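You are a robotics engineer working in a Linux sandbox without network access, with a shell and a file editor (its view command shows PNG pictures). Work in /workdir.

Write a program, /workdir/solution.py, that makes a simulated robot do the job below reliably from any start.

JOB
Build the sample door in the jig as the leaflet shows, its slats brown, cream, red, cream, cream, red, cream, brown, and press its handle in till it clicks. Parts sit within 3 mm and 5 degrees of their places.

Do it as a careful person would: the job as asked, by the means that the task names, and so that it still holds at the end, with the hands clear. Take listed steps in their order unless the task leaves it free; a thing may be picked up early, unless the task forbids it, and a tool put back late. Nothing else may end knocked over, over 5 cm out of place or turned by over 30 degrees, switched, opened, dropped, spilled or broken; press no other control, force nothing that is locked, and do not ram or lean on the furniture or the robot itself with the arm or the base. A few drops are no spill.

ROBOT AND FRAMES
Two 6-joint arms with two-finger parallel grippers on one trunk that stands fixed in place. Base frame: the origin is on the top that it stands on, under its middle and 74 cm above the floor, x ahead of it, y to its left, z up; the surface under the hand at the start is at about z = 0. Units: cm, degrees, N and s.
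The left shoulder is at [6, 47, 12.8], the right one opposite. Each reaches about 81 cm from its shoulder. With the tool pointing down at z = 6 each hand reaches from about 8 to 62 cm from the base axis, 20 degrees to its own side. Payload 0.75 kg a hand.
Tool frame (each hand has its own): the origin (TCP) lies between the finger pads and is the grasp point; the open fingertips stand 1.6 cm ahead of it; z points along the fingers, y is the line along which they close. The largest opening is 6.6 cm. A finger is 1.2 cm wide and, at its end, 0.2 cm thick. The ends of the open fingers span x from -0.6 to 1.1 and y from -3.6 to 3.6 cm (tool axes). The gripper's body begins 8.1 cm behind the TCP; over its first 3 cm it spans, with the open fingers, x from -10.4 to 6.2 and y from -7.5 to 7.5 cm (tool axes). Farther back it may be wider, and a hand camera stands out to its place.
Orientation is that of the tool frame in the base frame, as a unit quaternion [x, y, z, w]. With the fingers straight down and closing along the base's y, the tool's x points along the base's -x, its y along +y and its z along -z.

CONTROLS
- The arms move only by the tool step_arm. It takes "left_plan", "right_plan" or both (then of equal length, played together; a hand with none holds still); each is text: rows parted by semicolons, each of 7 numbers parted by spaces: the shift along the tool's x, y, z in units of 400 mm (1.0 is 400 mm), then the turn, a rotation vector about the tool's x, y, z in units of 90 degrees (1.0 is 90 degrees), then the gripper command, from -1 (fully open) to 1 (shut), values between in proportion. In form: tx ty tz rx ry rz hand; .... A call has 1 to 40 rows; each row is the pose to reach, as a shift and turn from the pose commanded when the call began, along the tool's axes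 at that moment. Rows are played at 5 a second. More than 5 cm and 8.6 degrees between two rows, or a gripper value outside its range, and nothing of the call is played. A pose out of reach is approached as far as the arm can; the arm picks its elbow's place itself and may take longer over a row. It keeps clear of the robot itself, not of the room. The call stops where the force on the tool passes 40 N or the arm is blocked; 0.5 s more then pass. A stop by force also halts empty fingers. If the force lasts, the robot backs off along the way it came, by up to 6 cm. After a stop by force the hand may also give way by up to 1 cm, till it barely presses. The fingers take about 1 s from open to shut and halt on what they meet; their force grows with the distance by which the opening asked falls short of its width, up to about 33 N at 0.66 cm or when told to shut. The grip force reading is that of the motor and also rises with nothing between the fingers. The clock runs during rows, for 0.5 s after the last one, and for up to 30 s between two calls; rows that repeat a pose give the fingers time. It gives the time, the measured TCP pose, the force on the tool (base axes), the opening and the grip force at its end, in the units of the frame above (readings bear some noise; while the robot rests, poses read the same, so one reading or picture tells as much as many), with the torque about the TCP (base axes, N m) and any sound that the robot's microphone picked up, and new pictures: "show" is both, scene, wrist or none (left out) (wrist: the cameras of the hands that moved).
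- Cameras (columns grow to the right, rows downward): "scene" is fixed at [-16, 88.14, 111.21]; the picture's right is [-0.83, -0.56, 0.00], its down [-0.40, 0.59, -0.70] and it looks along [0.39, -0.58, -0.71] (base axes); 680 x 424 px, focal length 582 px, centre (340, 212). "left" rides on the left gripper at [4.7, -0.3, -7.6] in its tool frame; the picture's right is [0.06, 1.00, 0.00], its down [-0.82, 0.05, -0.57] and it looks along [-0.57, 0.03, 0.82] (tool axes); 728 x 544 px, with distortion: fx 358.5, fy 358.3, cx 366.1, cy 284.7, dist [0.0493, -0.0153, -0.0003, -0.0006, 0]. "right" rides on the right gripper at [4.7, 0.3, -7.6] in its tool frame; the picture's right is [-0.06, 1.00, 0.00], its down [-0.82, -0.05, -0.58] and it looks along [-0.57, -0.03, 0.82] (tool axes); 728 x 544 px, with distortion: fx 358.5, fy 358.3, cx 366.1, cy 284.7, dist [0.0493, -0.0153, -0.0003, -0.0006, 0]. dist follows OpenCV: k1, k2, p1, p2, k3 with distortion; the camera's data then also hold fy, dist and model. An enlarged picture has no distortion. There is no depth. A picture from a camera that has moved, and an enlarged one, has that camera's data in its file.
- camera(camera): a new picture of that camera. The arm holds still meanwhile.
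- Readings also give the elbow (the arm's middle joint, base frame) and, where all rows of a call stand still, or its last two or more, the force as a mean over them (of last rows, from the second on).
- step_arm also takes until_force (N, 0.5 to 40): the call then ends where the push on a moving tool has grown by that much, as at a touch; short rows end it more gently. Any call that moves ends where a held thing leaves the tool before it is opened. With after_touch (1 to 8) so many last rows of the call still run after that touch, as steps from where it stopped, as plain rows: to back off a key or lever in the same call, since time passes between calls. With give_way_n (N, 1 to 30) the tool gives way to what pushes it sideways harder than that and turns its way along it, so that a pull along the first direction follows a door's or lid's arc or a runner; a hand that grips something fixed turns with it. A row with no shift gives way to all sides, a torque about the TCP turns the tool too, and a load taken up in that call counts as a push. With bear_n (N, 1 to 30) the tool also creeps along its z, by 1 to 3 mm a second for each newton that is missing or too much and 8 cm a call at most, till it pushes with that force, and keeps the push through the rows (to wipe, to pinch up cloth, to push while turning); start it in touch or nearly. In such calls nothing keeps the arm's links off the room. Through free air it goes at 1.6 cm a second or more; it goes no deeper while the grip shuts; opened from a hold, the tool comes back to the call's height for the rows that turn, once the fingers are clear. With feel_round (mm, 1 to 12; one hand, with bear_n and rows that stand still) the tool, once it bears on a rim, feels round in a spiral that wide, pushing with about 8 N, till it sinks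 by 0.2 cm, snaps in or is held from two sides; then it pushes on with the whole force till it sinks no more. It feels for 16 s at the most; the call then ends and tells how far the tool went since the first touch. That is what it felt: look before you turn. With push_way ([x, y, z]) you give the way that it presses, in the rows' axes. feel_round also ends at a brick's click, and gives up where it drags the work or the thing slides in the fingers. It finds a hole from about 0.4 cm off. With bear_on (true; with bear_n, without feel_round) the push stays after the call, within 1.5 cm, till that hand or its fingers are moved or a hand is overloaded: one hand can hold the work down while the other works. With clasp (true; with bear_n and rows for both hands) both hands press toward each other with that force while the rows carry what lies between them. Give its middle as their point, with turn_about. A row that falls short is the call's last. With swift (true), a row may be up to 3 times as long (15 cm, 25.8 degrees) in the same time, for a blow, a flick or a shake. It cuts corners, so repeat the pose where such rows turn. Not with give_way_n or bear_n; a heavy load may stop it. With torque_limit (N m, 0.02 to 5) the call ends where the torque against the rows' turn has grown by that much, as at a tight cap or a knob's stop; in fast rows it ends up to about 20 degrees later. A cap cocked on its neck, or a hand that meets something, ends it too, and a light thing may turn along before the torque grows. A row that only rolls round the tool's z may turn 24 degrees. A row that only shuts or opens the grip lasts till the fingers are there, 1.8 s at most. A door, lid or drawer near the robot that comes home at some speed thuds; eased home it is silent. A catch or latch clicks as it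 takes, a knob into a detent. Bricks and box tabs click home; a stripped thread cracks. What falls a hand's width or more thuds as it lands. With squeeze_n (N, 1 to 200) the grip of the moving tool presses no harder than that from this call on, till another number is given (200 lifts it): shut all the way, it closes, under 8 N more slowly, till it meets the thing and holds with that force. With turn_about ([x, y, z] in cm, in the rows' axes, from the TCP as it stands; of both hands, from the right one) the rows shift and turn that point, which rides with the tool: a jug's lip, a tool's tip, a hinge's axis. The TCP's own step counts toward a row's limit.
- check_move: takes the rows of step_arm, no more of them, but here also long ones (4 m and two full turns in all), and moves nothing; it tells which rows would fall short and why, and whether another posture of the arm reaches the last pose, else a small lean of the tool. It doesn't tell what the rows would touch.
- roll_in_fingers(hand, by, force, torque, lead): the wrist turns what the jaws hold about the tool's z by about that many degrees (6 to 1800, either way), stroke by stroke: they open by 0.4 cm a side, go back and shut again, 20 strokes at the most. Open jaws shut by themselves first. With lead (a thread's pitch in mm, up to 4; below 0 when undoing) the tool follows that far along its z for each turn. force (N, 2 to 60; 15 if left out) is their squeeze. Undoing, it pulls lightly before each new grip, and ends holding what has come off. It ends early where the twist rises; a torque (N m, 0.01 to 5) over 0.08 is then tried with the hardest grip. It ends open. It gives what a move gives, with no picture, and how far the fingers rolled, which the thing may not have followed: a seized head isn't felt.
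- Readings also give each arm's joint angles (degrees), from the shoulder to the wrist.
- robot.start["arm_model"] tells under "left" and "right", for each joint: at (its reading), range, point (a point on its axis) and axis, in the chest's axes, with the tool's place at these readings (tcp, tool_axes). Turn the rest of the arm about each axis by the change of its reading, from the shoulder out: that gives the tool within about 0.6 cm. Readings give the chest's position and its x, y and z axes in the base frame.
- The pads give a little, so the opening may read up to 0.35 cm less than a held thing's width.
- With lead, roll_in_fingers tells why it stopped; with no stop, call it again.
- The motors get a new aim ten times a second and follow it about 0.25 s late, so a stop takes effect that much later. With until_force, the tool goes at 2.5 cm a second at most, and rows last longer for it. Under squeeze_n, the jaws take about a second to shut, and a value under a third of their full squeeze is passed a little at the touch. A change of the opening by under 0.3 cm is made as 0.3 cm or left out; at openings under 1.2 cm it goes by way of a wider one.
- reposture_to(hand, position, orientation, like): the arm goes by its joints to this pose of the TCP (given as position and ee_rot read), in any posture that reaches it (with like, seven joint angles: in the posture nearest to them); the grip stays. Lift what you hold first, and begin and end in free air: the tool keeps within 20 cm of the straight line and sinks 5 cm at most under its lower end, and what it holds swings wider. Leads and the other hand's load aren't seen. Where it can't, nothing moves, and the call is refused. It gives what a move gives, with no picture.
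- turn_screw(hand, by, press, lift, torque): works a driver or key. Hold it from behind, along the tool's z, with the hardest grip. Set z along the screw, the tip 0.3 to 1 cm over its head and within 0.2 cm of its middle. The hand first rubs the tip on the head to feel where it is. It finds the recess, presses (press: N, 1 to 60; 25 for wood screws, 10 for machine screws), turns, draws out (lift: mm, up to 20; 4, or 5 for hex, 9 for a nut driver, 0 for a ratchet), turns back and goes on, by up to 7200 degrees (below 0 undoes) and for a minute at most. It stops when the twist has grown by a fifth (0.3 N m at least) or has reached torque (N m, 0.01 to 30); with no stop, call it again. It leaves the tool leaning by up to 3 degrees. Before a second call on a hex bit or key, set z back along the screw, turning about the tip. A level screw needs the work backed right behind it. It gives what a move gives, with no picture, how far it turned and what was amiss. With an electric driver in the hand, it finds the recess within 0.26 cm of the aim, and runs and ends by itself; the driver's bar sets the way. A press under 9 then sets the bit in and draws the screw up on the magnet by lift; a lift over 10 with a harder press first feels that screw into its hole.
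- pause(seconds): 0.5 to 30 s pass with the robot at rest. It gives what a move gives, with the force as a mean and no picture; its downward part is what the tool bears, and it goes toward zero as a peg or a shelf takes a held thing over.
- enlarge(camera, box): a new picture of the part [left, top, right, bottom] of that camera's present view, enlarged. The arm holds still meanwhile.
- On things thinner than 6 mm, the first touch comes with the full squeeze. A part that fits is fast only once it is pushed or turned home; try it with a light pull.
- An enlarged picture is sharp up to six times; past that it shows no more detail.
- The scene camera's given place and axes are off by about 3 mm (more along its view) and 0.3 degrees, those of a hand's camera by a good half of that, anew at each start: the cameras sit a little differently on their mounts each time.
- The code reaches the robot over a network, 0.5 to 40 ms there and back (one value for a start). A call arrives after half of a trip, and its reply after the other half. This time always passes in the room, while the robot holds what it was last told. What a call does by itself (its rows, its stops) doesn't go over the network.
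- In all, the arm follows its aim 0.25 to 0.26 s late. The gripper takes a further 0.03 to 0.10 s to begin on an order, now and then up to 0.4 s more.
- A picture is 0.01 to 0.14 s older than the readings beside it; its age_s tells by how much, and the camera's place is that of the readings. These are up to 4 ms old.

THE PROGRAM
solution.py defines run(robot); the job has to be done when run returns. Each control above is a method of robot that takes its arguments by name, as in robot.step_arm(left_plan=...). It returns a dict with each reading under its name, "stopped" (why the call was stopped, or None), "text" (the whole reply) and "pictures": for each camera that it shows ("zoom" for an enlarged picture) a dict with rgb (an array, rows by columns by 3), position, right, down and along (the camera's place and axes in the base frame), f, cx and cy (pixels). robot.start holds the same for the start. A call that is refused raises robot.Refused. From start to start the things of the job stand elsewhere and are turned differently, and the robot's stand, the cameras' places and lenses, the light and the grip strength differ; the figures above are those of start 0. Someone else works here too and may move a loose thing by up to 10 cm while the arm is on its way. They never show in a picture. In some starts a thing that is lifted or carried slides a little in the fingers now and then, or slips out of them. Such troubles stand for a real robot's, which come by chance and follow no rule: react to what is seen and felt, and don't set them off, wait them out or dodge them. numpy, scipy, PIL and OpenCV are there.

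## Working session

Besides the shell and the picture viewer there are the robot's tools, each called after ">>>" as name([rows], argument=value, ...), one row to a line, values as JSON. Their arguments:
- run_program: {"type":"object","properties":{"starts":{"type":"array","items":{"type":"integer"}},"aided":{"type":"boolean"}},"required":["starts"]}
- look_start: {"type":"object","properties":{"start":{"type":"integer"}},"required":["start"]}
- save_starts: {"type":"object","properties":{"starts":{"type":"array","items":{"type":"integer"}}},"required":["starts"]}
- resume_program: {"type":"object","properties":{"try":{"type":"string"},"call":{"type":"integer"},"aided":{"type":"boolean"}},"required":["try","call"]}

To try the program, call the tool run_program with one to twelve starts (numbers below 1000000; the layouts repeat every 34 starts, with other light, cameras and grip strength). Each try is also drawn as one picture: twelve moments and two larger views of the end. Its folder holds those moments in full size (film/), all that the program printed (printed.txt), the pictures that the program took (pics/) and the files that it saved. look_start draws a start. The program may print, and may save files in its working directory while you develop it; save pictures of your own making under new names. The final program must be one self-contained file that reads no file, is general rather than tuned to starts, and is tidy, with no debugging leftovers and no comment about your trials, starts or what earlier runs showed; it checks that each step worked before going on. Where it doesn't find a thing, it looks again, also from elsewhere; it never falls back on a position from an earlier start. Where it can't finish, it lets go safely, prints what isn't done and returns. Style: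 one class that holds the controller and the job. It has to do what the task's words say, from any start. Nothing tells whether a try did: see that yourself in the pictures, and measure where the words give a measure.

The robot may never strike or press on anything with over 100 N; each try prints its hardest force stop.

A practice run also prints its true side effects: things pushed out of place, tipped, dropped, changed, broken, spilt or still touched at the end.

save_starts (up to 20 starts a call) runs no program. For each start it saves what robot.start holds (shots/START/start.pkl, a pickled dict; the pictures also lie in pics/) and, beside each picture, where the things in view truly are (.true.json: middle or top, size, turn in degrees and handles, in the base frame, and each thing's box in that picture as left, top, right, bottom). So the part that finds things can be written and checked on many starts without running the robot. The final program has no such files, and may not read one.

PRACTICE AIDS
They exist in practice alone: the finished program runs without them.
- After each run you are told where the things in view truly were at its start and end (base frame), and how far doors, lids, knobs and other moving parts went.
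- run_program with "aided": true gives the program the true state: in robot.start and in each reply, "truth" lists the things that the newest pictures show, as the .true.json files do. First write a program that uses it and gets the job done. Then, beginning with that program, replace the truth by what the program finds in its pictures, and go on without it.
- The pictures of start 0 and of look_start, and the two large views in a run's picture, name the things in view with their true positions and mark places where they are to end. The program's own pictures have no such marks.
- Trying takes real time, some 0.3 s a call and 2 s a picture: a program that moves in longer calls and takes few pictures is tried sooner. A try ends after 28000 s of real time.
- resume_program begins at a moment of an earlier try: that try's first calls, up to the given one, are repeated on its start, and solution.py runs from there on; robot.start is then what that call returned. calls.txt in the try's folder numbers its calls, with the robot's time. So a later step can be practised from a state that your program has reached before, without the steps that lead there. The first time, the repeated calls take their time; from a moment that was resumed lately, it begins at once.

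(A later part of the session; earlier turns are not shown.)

View /workdir/runs/003_start3/film.png

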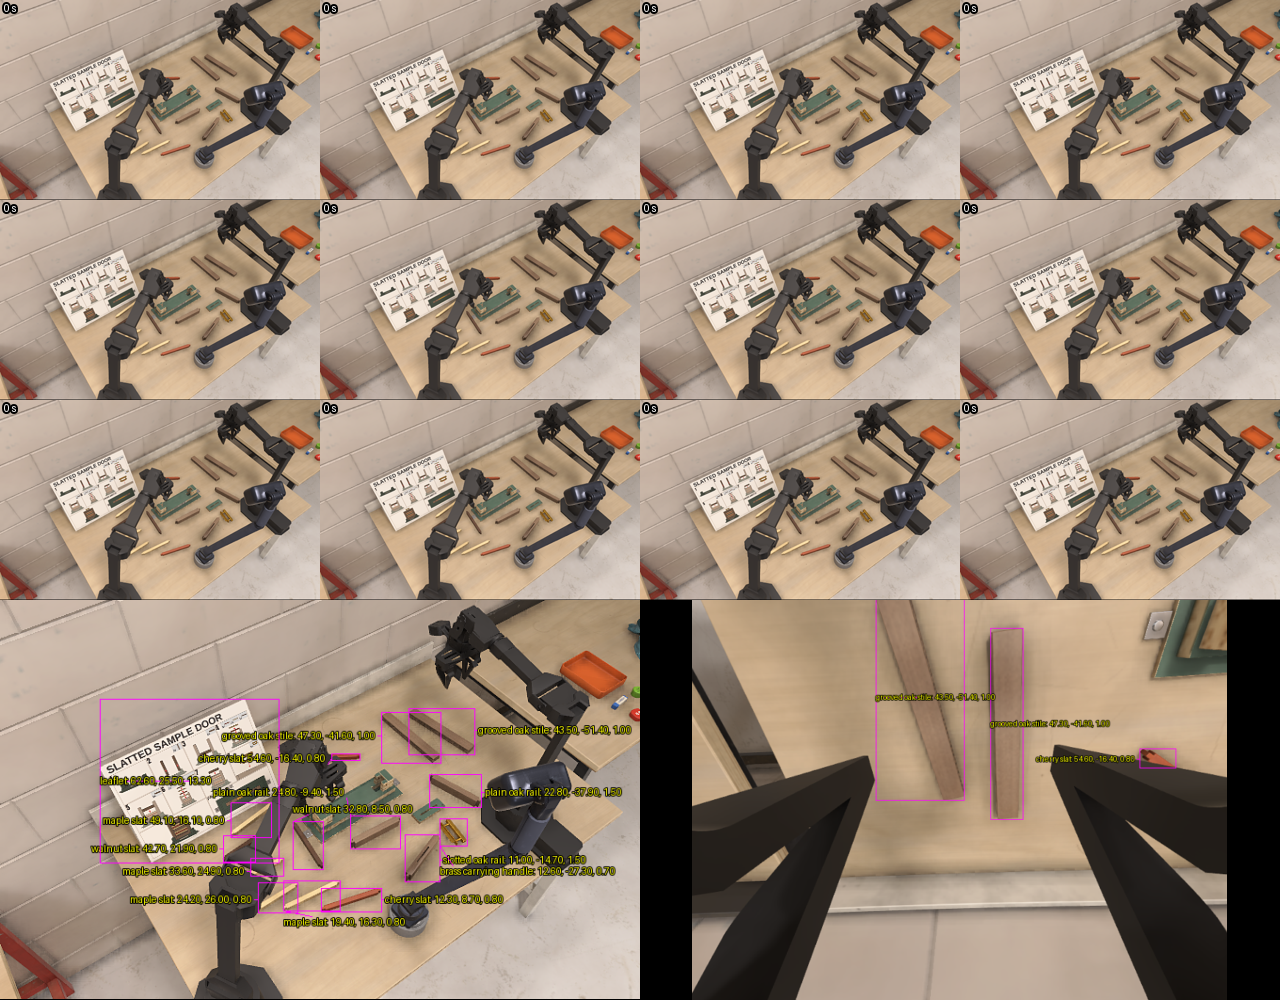

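```bash
mkdir -p /workdir/dev; cd /workdir; cat > dev/base.py <<'E'
import numpy as np, cv2, pickle, time, os
from scipy.spatial.transform import Rotation as Rot
def unit(v):
    v=np.asarray(v,float); return v/np.linalg.norm(v)
def frame(z,x):
    z=unit(z); x=np.asarray(x,float); x=unit(x-z*(x@z)); return np.column_stack([x,np.cross(z,x),z])
def rv(v): return Rot.from_rotvec(np.radians(v)).as_matrix()
DOWN=frame([0,0,-1],[-1,0,0])
class Dev:
    def __init__(s,robot):
        s.r=robot; s.last=robot.start; s.log=[]
        s.cmd={h:s.read(h) for h in('left','right')}
        s.g={h:-1. for h in('left','right')}
        s.n=0
    def read(s,h):
        return np.array(s.last[h+'_position'],float),Rot.from_quat(s.last[h+'_ee_rot']).as_matrix()
    def rows(s,h,p,R,g,step=3.5,ang=7.,hold=0,n=None):
        p0,R0=s.cmd[h]
        d=R0.T@(np.asarray(p,float)-p0); w=Rot.from_matrix(R0.T@R).as_rotvec(degrees=True)
        n=n or max(1,int(np.ceil(max(np.linalg.norm(d)/step,np.linalg.norm(w)/ang))))
        out=[]
        for k in list(range(1,n+1))+[n]*hold:
            out.append(' '.join('%.6f'%v for v in [*(d*k/n/40),*(w*k/n/90),g]))
        return ';'.join(out)
    def move(s,h,p=None,R=None,g=None,step=3.5,ang=7.,hold=0,**kw):
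        p=s.cmd[h][0] if p is None else np.asarray(p,float); R=s.cmd[h][1] if R is None else R
        if g is not None: s.g[h]=g
        t=time.time()
        r=s.r.step_arm(**{h+'_plan':s.rows(h,p,R,s.g[h],step,ang,hold)},**kw)
        s.last=r; s.cmd[h]=(p,R)
        q,Q=s.read(h)
        print(h,'cmd',np.round(p,2),'err',np.round(q-p,2),np.round(Rot.from_matrix(Q@R.T).as_rotvec(degrees=True),1),'F',r[h+'_force'],'w',r[h+'_grip_width'],'J',r[h+'_joint angles'],'t',r['time_s'],'real %.1f'%(time.time()-t),r['stopped'])
        if r['stopped']:
            print(r['text']); s.cmd[h]=s.read(h)
        return r
    def cam(s,c,tag=''):
        t=time.time()
        r=s.r.camera(camera=c)
        s.log.append(dict(tag=tag,cam=c,pic=r['pictures'][c],reading={k:v for k,v in s.last.items() if k!='pictures'},truth=r.get('truth')))
        print('pic',c,tag,'real %.1f'%(time.time()-t))
        return r['pictures'][c]
    def zoom(s,c,box,tag=''):
        r=s.r.enlarge(camera=c,box=box)
        s.log.append(dict(tag=tag,cam=c,box=box,pic=r['pictures']['zoom'],reading={k:v for k,v in s.last.items() if k!='pictures'},truth=r.get('truth')))
        return r['pictures']['zoom']
    def save(s): pickle.dump(s.log,open('log.pkl','wb'))
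E
cat > solution.py <<'E'
import sys,os
print(os.getcwd(), os.listdir('.'), os.path.exists('/workdir/dev/base.py'))
E
cat dev/base.py >> solution.py
cat >> solution.py <<'E'
def run(robot):
    d=Dev(robot)
    r=d.move('left',[38,26,26],rv([0,-25,0])@DOWN)
    print(r['text'])
    d.cam('left')
    for box in ([130,170,400,370],[330,170,600,370],[130,300,400,500],[330,300,600,500]):
        d.zoom('left',box)
    d.move('left',[30,30,26],DOWN)
    d.move('right',[38,-3,22],DOWN)
    d.cam('right')
    d.move('right',[36,-12,14],DOWN)
    d.cam('right')
    d.save()
E
```

```text
(no output)
```

>>> run_program(starts=[3], aided=true)

```text
start 3: the program ran to its end; ended at 8 s after 11 calls; force stops 0; side effects: none; picture: runs/004_start3/film.png
truly, at the start (base frame, cm): grooved oak stile middle [47.3, -41.6, 1.0], turned -87.0 degrees; grooved oak stile middle [43.5, -51.4, 1.0], turned -79.0 degrees; plain oak rail middle [24.8, -9.4, 1.5], turned -95.0 degrees; walnut slat middle [42.7, 21.9, 0.8], turned -85.0 degrees; maple slat middle [24.2, 26.0, 0.8], turned -90.0 degrees; cherry slat middle [54.6, -16.4, 0.8], turned -124.0 degrees; maple slat middle [33.6, 24.9, 0.8], turned -96.0 degrees; plain oak rail middle [22.8, -37.9, 1.5], turned 18.0 degrees; maple slat middle [49.1, 16.1, 0.8], turned -81.0 degrees; cherry slat middle [12.3, 8.7, 0.8], turned -106.0 degrees; maple slat middle [19.4, 16.3, 0.8], turned -97.0 degrees; walnut slat middle [32.8, 8.5, 0.8], turned -5.0 degrees; slotted oak rail middle [11.0, -14.7, 1.5], turned -73.0 degrees; brass carrying handle middle [12.6, -27.3, 0.7], turned -7.0 degrees; leaflet middle [62.6, 25.5, 13.3], turned -90.0 degrees
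truly, at the end (base frame, cm): grooved oak stile middle [47.3, -41.6, 1.0], turned -87.0 degrees; grooved oak stile middle [43.5, -51.4, 1.0], turned -79.0 degrees; plain oak rail middle [24.8, -9.4, 1.5], turned -95.0 degrees; walnut slat middle [42.7, 21.9, 0.8], turned -85.0 degrees; maple slat middle [24.2, 26.0, 0.8], turned -90.0 degrees; cherry slat middle [54.6, -16.4, 0.8], turned -124.0 degrees; maple slat middle [33.6, 24.9, 0.8], turned -96.0 degrees; plain oak rail middle [22.8, -37.9, 1.5], turned 18.0 degrees; maple slat middle [49.1, 16.1, 0.8], turned -81.0 degrees; cherry slat middle [12.3, 8.7, 0.8], turned -106.0 degrees; maple slat middle [19.4, 16.3, 0.8], turned -97.0 degrees; walnut slat middle [32.8, 8.5, 0.8], turned -5.0 degrees; slotted oak rail middle [11.0, -14.7, 1.5], turned -73.0 degrees; brass carrying handle middle [12.6, -27.3, 0.7], turned -7.0 degrees; leaflet middle [62.6, 25.5, 13.3], turned -90.0 degrees
/workdir/runs/004_start3 ['.link', 'solution.py', 'printed.txt', 'pics'] True
left cmd [38. 26. 26.] err [-0.07 -0.18 -0.28] [-0.1  1.   0.3] F [2.2, -1.5, 1.4] w 6.61 J [41.7, -7.7, 0.0, 96.4, -16.4, 73.5, 44.2] t 1.8 real 1.0 None
time_s: 1.8
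left_position: [37.93, 25.82, 25.72]
left_ee_rot: [-0.003, 0.978, 0.0, 0.208]
left_force: [2.2, -1.5, 1.4]
left_torque: [-0.01, 0.04, -0.03]
left_grip_width: 6.61
left_grip_force: 0.1
left_joint angles: [41.7, -7.7, 0.0, 96.4, -16.4, 73.5, 44.2]
left_elbow: [7.4, 45.69, 43.31]
right_position: [39.68, -46.99, 28.05]
right_ee_rot: [-0.002, 1.0, -0.002, -0.008]
right_force: [0.5, 0.2, -0.4]
right_torque: [-0.01, 0.09, -0.02]
right_grip_width: 6.61
right_grip_force: 0.1
right_joint angles: [0.2, -3.0, 0.0, 83.4, -0.2, 100.4, -0.2]
right_elbow: [10.41, -47.01, 43.11]
left joints allow a turn about the tool's z of: [220.0, -130.0]
chest position: [0.01, -0.01, 12.79]
chest axes: [[1.0, 0.0, 0.0], [0.0, 1.0, 0.0], [0.0, 0.0, 1.0]]
pic left  real 0.6
left cmd [30. 30. 26.] err [ 0.21 -0.18 -0.09] [-0.3 -0.1 -0.2] F [2.4, -1.4, 2.0] w 6.61 J [35.2, -11.8, 0.0, 97.0, 0.2, 94.5, 35.0] t 3.3 real 0.8 None
right cmd [38. -3. 22.] err [-0.09 -1.83 -0.28] [-1.3  0.1  0.5] F [-1.1, -0.3, 0.2] w 6.61 J [53.1, 49.1, 0.0, 13.6, -0.7, 118.4, 52.4] t 6.4 real 1.8 None
pic right  real 0.7
right cmd [ 36. -12.  14.] err [ 0.22 -1.95 -0.68] [-1.6  0.3 -0.1] F [2.8, 2.7, 0.1] w 6.61 J [47.9, 20.0, 0.0, 80.9, -0.7, 80.7, 48.1] t 8.1 real 0.9 None
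pic right  real 0.8
```

```bash
cd /workdir; ls runs/004_start3/pics; python3 -c "
import cv2,numpy as np
ims=[cv2.rotate(cv2.imread(f'runs/004_start3/pics/00{i}_zoom.png'),cv2.ROTATE_180) for i in (5,4,3,2)]
print([i.shape for i in ims])
cv2.imwrite('pics/m1.png',np.vstack([np.hstack(ims[i:i+2]) for i in range(0,4,2)]))
"
```

```text
000_left.json
000_left.png
000_right.json
000_right.png
000_scene.json
000_scene.png
002_left.json
002_left.png
003_zoom.json
003_zoom.png
004_zoom.json
004_zoom.png
005_zoom.json
005_zoom.png
006_zoom.json
006_zoom.png
010_right.json
010_right.png
012_right.json
012_right.png[ WARN:0@0.056] global loadsave.cpp:275 findDecoder imread_('runs/004_start3/pics/002_zoom.png'): can't open/read file: check file path/integrity
Traceback (most recent call last):
  File "<string>", line 4, in <module>
    print([i.shape for i in ims])
           ^^^^^^^
AttributeError: 'NoneType' object has no attribute 'shape'
```

View /workdir/pics/m1.png

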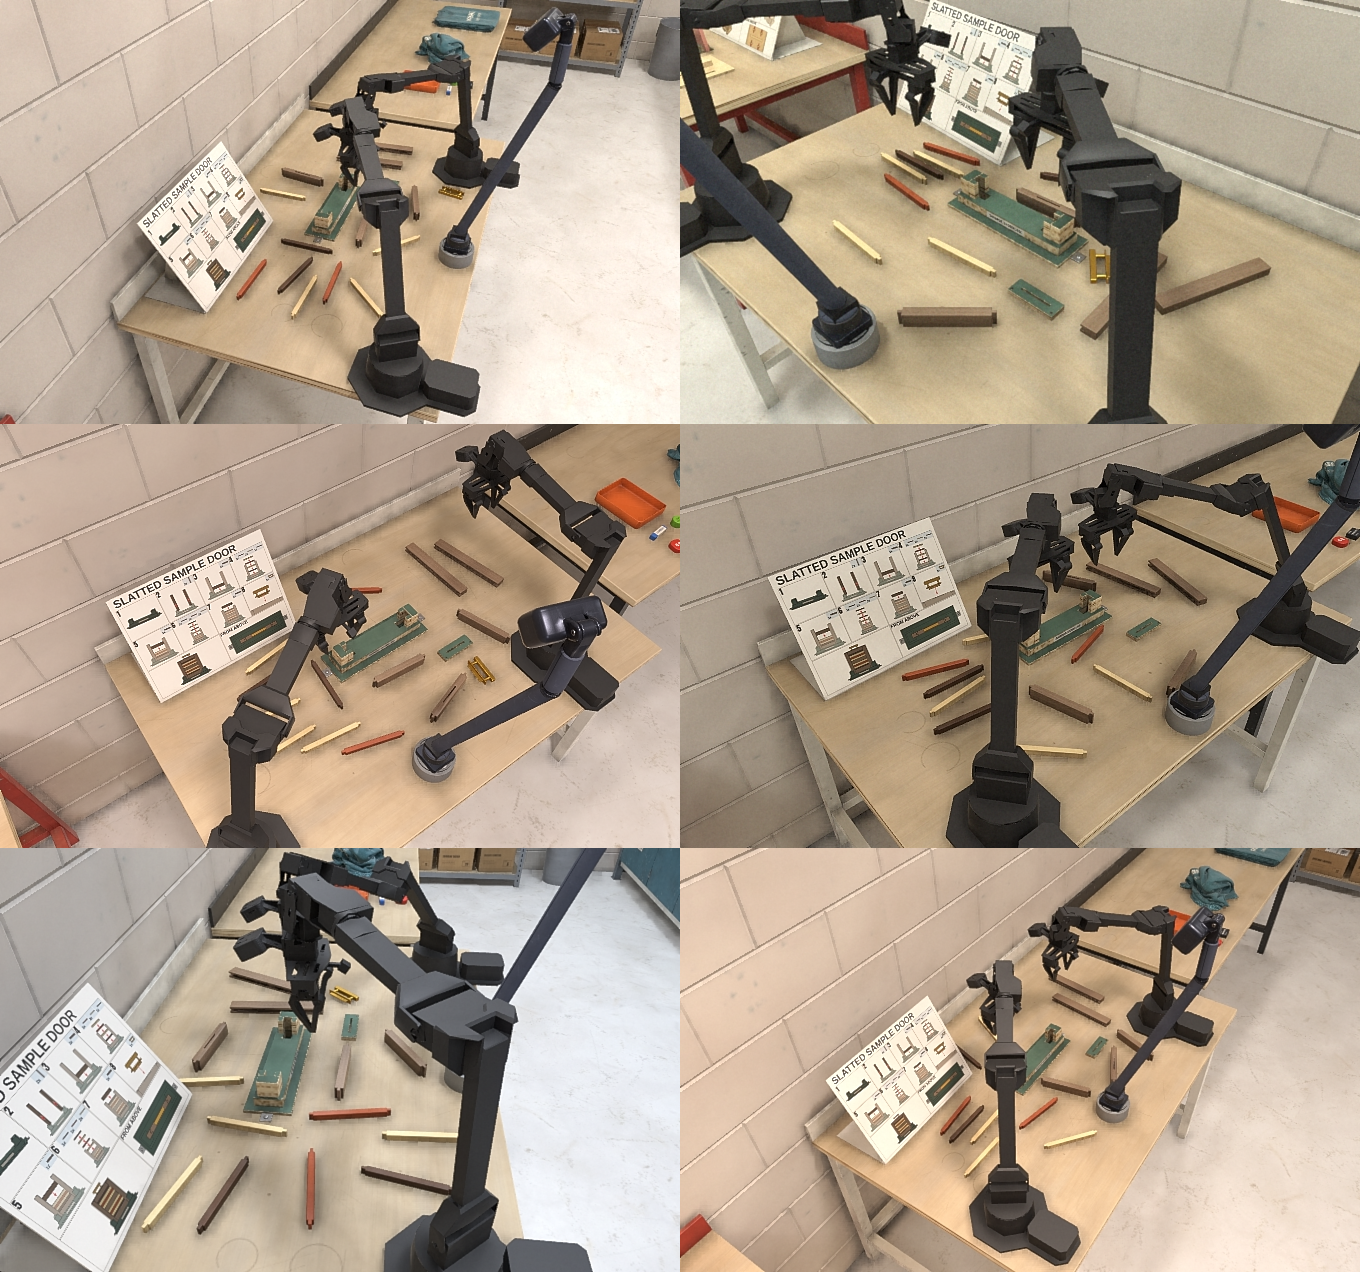

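```bash
cd /workdir; cat > dev/mont.py <<'E'
import cv2,numpy as np,sys
# usage: mont.py out cols scale rot files...
out,cols,sc,rot=sys.argv[1],int(sys.argv[2]),float(sys.argv[3]),int(sys.argv[4])
ims=[cv2.imread(f) for f in sys.argv[5:]]
if rot: ims=[cv2.rotate(i,cv2.ROTATE_180) for i in ims]
ims=[cv2.resize(i,None,fx=sc,fy=sc,interpolation=cv2.INTER_AREA if sc<1 else cv2.INTER_CUBIC) for i in ims]
H=max(i.shape[0] for i in ims);W=max(i.shape[1] for i in ims)
rows=(len(ims)+cols-1)//cols
M=np.zeros((rows*H,cols*W,3),np.uint8)
for k,i in enumerate(ims): M[k//cols*H:k//cols*H+i.shape[0],k%cols*W:k%cols*W+i.shape[1]]=i
cv2.imwrite(out,M)
E
python3 dev/mont.py pics/m1.png 2 1 1 runs/004_start3/pics/00{6,5,4,3}_zoom.png; python3 dev/mont.py pics/m2.png 2 1 1 runs/004_start3/pics/01{0,2}_right.png
```

```text
(no output)
```

View /workdir/pics/m1.png

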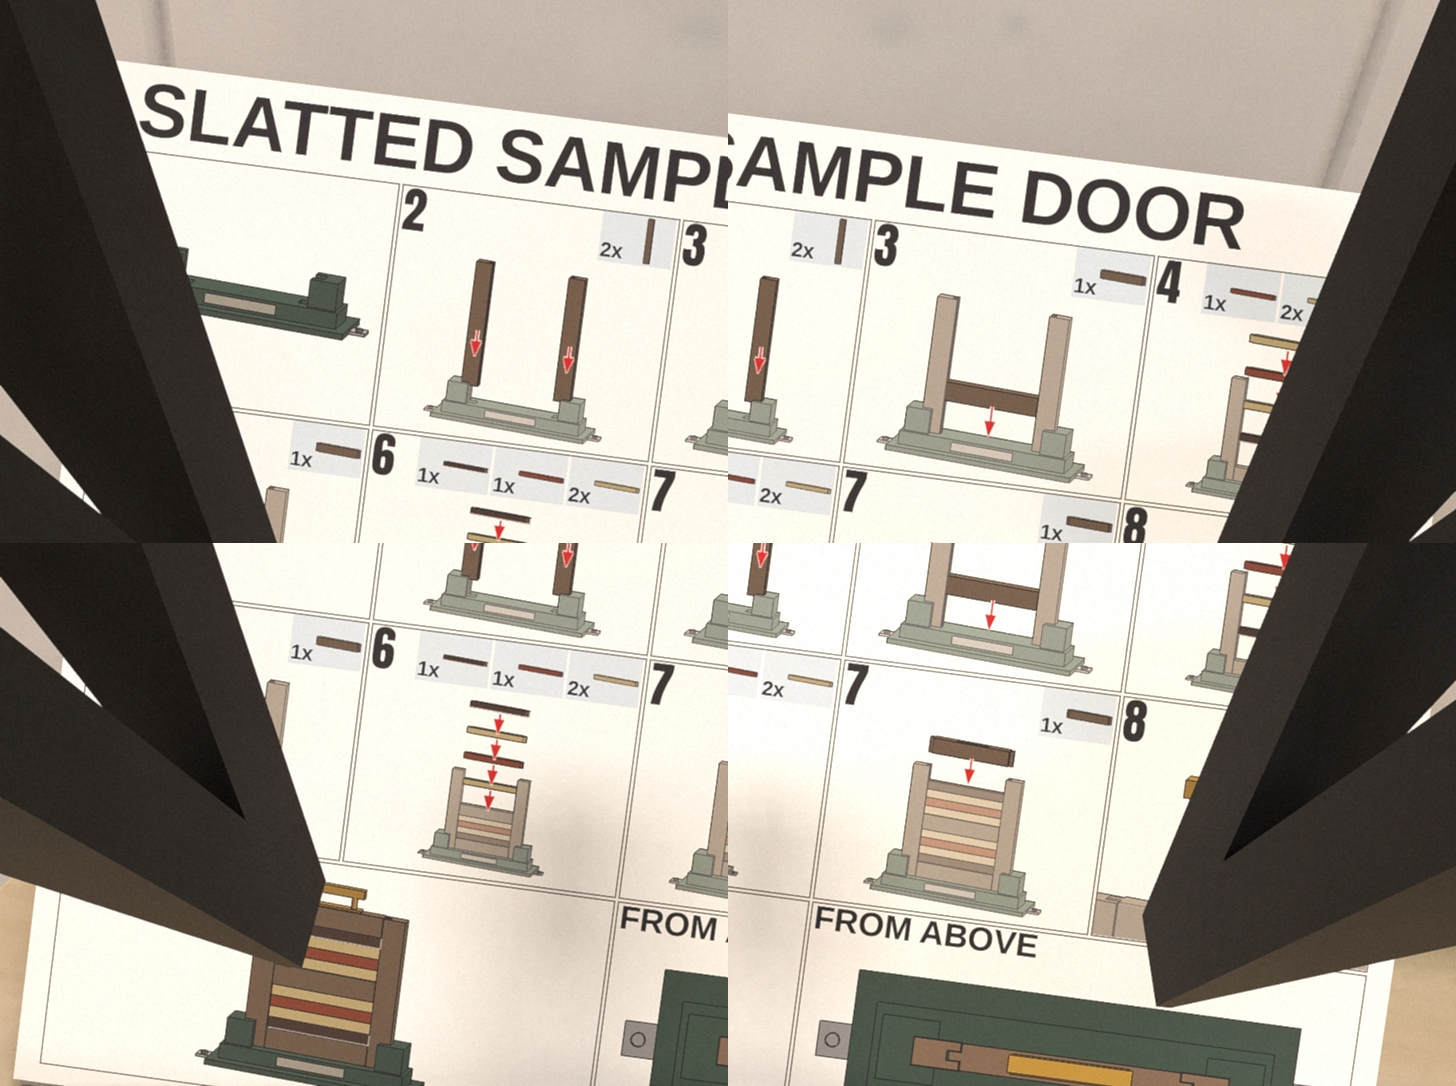

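View /workdir/pics/m2.png

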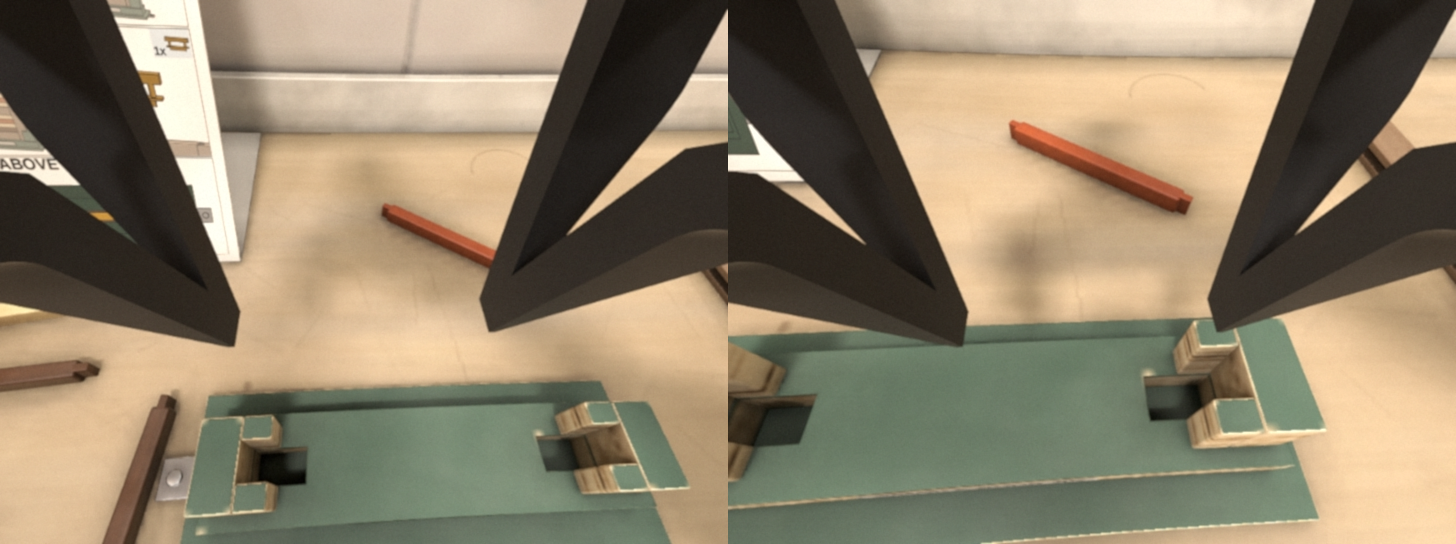

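```bash
cd /workdir; cat > solution.py <<'E'
import sys; sys.path.insert(0,'/workdir/dev')
from base import *
def look(d,h,target,dist,az,el,tag,zoom=None,up=-12):
    # camera looks at target from given distance; az: heading of the view, el: depression of the view
    al=np.array([np.cos(np.radians(el))*np.cos(np.radians(az)),np.cos(np.radians(el))*np.sin(np.radians(az)),-np.sin(np.radians(el))])
    R=rv([0,0,az])@rv([0,-(55.2-el),0])@DOWN
    R=rv(np.cross([0,0,1],unit([al[0],al[1],0]) if el!=90 else [np.cos(np.radians(az)),np.sin(np.radians(az)),0])*up)@R
    c=np.array(target)-al*dist
    p=c-R@np.array([4.7,0,-7.6])
    d.move(h,p,R)
    pic=d.cam(h,tag)
    if zoom:
        d.zoom(h,zoom,tag)
def run(robot):
    d=Dev(robot)
    d.move('left',[44,16,20],rv([0,-15,0])@DOWN)
    d.cam('left')
    d.zoom('left',[230,230,530,460])
    d.move('left',[44,32,20],rv([0,-15,0])@DOWN)
    d.cam('left')
    d.zoom('left',[230,130,530,360])
    d.move('left',[25,35,20],DOWN)
    Z=[216,40,516,264]
    look(d,'right',[35,-42,1],20,0,55,'stile end',Z)
    look(d,'right',[47,-42,1],24,-50,55,'stile side',Z)
    look(d,'right',[47,-42,1],24,70,55,'stile side',Z)
    look(d,'right',[59,-41,1],24,-80,55,'stile side',Z)
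    d.move('right',[25,-30,20],DOWN)
    look(d,'right',[12.6,-27.3,1],17,0,70,'handle',Z)
    look(d,'right',[12.6,-27.3,1],17,80,60,'handle',Z)
    look(d,'right',[12.6,-27.3,1],17,150,60,'handle',Z)
    look(d,'right',[11,-14.7,3],20,100,70,'slotted',Z)
    look(d,'right',[22,-24,1],20,30,70,'stand',Z)
    look(d,'right',[25,-17,1],20,30,60,'rail',Z)
    d.save()
E
```

```text
(no output)
```

>>> run_program(starts=[3], aided=true)

```text
start 3: the program ran to its end; ended at 34 s after 38 calls; force stops 0; side effects: none; picture: runs/005_start3/film.png
truly, at the start (base frame, cm): grooved oak stile middle [47.3, -41.6, 1.0], turned -87.0 degrees; grooved oak stile middle [43.5, -51.4, 1.0], turned -79.0 degrees; plain oak rail middle [24.8, -9.4, 1.5], turned -95.0 degrees; walnut slat middle [42.7, 21.9, 0.8], turned -85.0 degrees; maple slat middle [24.2, 26.0, 0.8], turned -90.0 degrees; cherry slat middle [54.6, -16.4, 0.8], turned -124.0 degrees; maple slat middle [33.6, 24.9, 0.8], turned -96.0 degrees; plain oak rail middle [22.8, -37.9, 1.5], turned 18.0 degrees; maple slat middle [49.1, 16.1, 0.8], turned -81.0 degrees; cherry slat middle [12.3, 8.7, 0.8], turned -106.0 degrees; maple slat middle [19.4, 16.3, 0.8], turned -97.0 degrees; walnut slat middle [32.8, 8.5, 0.8], turned -5.0 degrees; slotted oak rail middle [11.0, -14.7, 1.5], turned -73.0 degrees; brass carrying handle middle [12.6, -27.3, 0.7], turned -7.0 degrees; leaflet middle [62.6, 25.5, 13.3], turned -90.0 degrees
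truly, at the end (base frame, cm): grooved oak stile middle [47.3, -41.6, 1.0], turned -87.0 degrees; grooved oak stile middle [43.5, -51.4, 1.0], turned -79.0 degrees; plain oak rail middle [24.8, -9.4, 1.5], turned -95.0 degrees; walnut slat middle [42.7, 21.9, 0.8], turned -85.0 degrees; maple slat middle [24.2, 26.0, 0.8], turned -90.0 degrees; cherry slat middle [54.6, -16.4, 0.8], turned -124.0 degrees; maple slat middle [33.6, 24.9, 0.8], turned -96.0 degrees; plain oak rail middle [22.8, -37.9, 1.5], turned 18.0 degrees; maple slat middle [49.1, 16.1, 0.8], turned -81.0 degrees; cherry slat middle [12.3, 8.7, 0.8], turned -106.0 degrees; maple slat middle [19.4, 16.3, 0.8], turned -97.0 degrees; walnut slat middle [32.8, 8.5, 0.8], turned -5.0 degrees; slotted oak rail middle [11.0, -14.7, 1.5], turned -73.0 degrees; brass carrying handle middle [12.6, -27.3, 0.7], turned -7.0 degrees; leaflet middle [62.6, 25.5, 13.3], turned -90.0 degrees
0, 0.0, 71.4, -9.7, 79.3, 44.3] t 1.8 real 1.1 None
pic left  real 0.6
left cmd [44. 32. 20.] err [ 0.11 -0.12 -0.43] [-0.2  1.   0.1] F [3.2, -1.3, 1.8] w 6.61 J [24.3, 1.6, 0.0, 95.5, -5.8, 70.2, 25.8] t 3.4 real 0.9 None
pic left  real 0.5
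left cmd [25. 35. 20.] err [ 0.24 -0.11  0.05] [-0.3 -0.2  0.2] F [3.0, -1.1, 1.0] w 6.61 J [32.0, -25.1, 0.0, 119.8, 0.3, 84.9, 32.1] t 5.2 real 1.0 None
right cmd [ 29.73 -42.    10.95] err [ 0.17 -0.16  0.12] [ 0.1  0.3 -0.2] F [1.8, 0.5, 0.4] w 6.61 J [13.7, -24.8, 0.0, 138.2, -3.3, 55.1, 15.4] t 6.9 real 1.2 None
pic right stile end real 0.6
right cmd [ 42.14 -36.2   14.22] err [-0.21 -0.29 -0.06] [-0.4 -0.2  0.3] F [-1.9, -0.9, -0.1] w 6.61 J [22.7, 2.5, 0.0, 104.7, -12.8, 69.6, 76.6] t 9.1 real 1.2 None
pic right stile side real 0.5
right cmd [ 44.41 -49.11  14.22] err [-0.19 -0.    0.06] [-0.3 -0.2 -0.3] F [-3.3, 1.4, -0.6] w 6.61 J [-9.2, 4.7, 0.0, 101.5, 12.3, 71.6, -82.7] t 13.3 real 2.1 None
pic right stile side real 0.7
right cmd [ 57.69 -33.55  14.22] err [-0.05 -0.14 -0.05] [-0.3  0.3  0.2] F [-4.9, -1.3, -1.2] w 6.61 J [19.0, 40.5, 0.0, 45.8, -12.3, 95.9, 97.7] t 18.3 real 2.7 None
pic right stile side real 0.7
right cmd [ 25. -30.  20.] err [ 0.34  0.03 -0.17] [-0.8 -0.7 -0.5] F [2.3, 2.1, 0.1] w 6.61 J [42.2, -18.8, 0.0, 115.2, -1.0, 83.7, 42.6] t 21.3 real 1.7 None
right cmd [ 11.11 -27.3    9.15] err [ 0.4  -0.07  0.03] [-0.1 -1.   0.1] F [-0.1, 0.2, 1.0] w 6.61 J [72.7, -22.8, 0.0, 139.8, 1.9, 63.7, 71.7] t 23.0 real 1.0 None
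pic right handle real 0.6
right cmd [ 12.1  -30.14   8.77] err [ 0.29 -0.01 -0.1 ] [-0.8 -0.9 -0.2] F [1.2, 2.2, 0.3] w 6.61 J [69.0, -33.3, 0.0, 148.2, 0.3, 58.5, -11.1] t 26.0 real 1.6 None
pic right handle real 0.7
right cmd [ 15.1  -28.74   8.77] err [ 0.1  -0.37 -0.34] [-0.6 -0.8  0.2] F [-0.5, -1.7, -0.7] w 6.61 J [56.5, -22.7, 0.0, 141.6, 7.1, 61.8, -97.1] t 28.6 real 1.4 None
pic right handle real 0.7
right cmd [ 11.44 -17.18  13.97] err [ 0.1  -0.54 -0.46] [-0.6 -0.7  0.1] F [0.5, -2.2, -0.3] w 6.61 J [80.5, -6.4, 0.0, 115.6, -1.9, 74.0, -19.1] t 30.8 real 1.2 None
pic right slotted real 0.6
right cmd [ 19.82 -25.26  11.97] err [ 0.17  0.02 -0.18] [-1.1 -0.5  0.3] F [0.9, 1.5, 0.0] w 6.61 J [57.0, -12.5, 0.0, 125.3, 0.3, 70.3, 26.6] t 33.4 real 1.4 None
pic right stand real 0.7
right cmd [ 21.2  -19.19  11.37] err [-0.02 -0.59 -0.35] [-1.1 -0.2 -0.1] F [-0.5, -1.8, -0.5] w 6.61 J [63.9, -7.3, 0.0, 121.8, -5.4, 60.6, 36.3] t 34.4 real 0.6 None
pic right rail real 0.5
```

```bash
cd /workdir; P=runs/005_start3/pics; ls $P | grep png | tr '\n' ' '; python3 dev/mont.py pics/m1.png 2 1 1 $P/00[2-6]_*.png;  python3 dev/mont.py pics/m2.png 2 0.9 1 $P/009_*.png $P/01[0-9]_*.png; python3 dev/mont.py pics/m3.png 2 0.9 1 $(ls $P/0[23]?_zoom.png)
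```

```text
000_left.png 000_right.png 000_scene.png 002_left.png 003_zoom.png 005_left.png 006_zoom.png 010_right.png 011_zoom.png 013_right.png 014_zoom.png 017_right.png 018_zoom.png 021_right.png 022_zoom.png 025_right.png 026_zoom.png 029_right.png 030_zoom.png 032_right.png 033_zoom.png 035_right.png 036_zoom.png 039_right.png 040_zoom.png 042_right.png 043_zoom.png [ WARN:0@0.006] global loadsave.cpp:275 findDecoder imread_('runs/005_start3/pics/009_*.png'): can't open/read file: check file path/integrity
Traceback (most recent call last):
  File "/workdir/dev/mont.py", line 6, in <module>
    ims=[cv2.resize(i,None,fx=sc,fy=sc,interpolation=cv2.INTER_AREA if sc<1 else cv2.INTER_CUBIC) for i in ims]
         ~~~~~~~~~~^^^^^^^^^^^^^^^^^^^^^^^^^^^^^^^^^^^^^^^^^^^^^^^^^^^^^^^^^^^^^^^^^^^^^^^^^^^^^^
cv2.error: OpenCV(4.12.0) /io/opencv/modules/imgproc/src/resize.cpp:4208: error: (-215:Assertion failed) !ssize.empty() in function 'resize'
```

View /workdir/pics/m1.png

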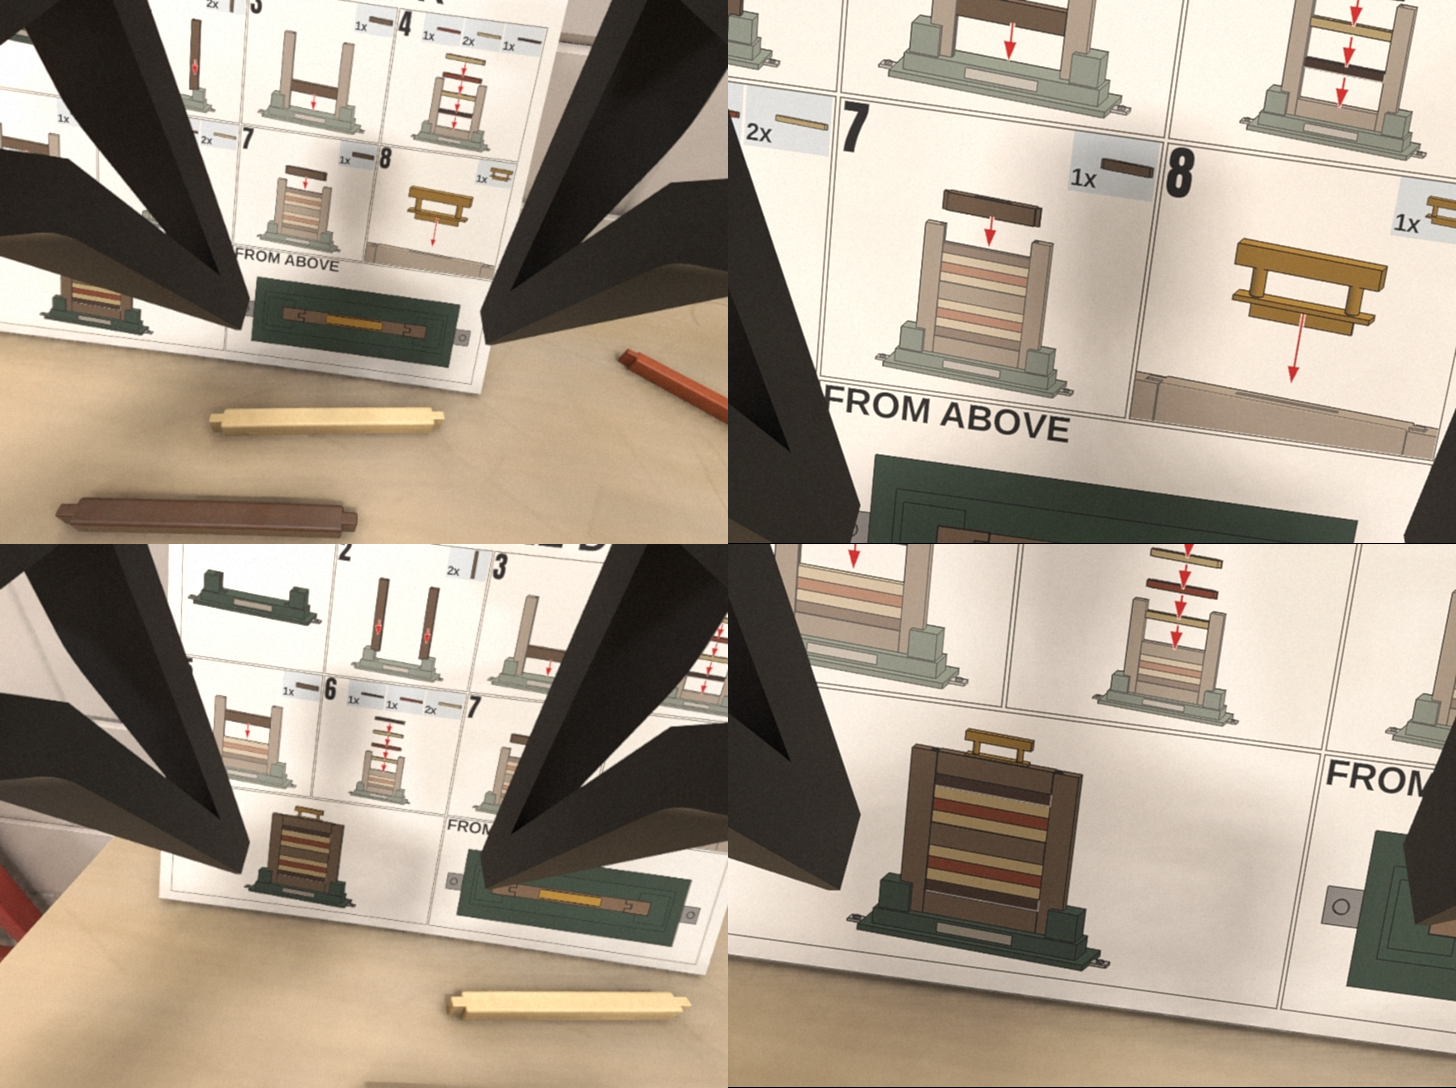

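View /workdir/pics/m2.png

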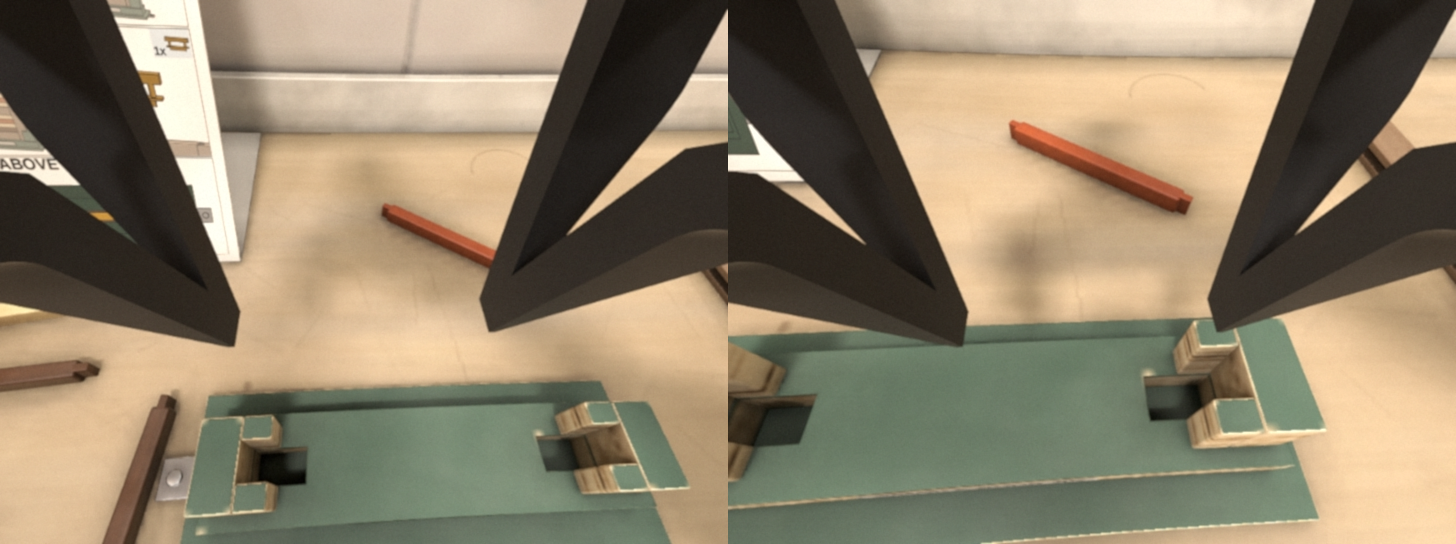

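View /workdir/pics/m3.png

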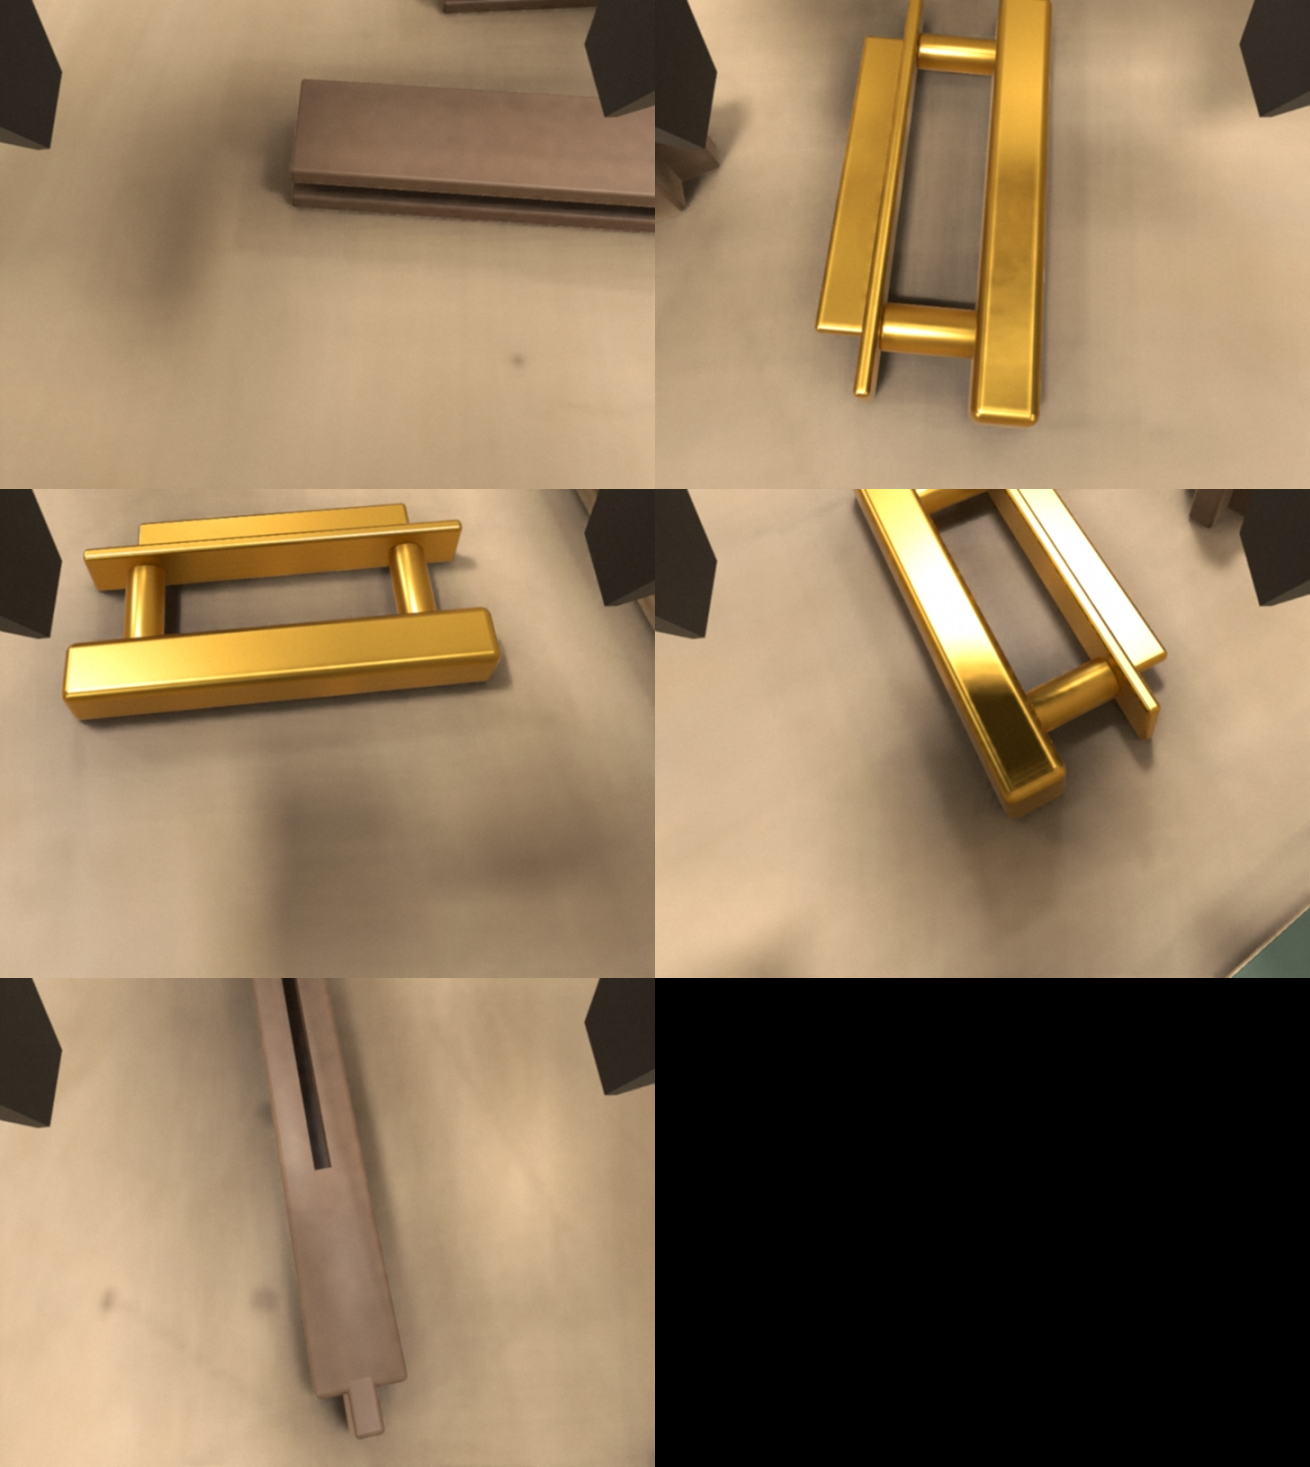

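```bash
cd /workdir; P=runs/005_start3/pics; python3 dev/mont.py pics/m2.png 2 0.85 1 $P/010_*.png $P/011_*.png $P/014_*.png $P/018_*.png $P/039_*.png $P/042_*.png
```

```text
(no output)
```

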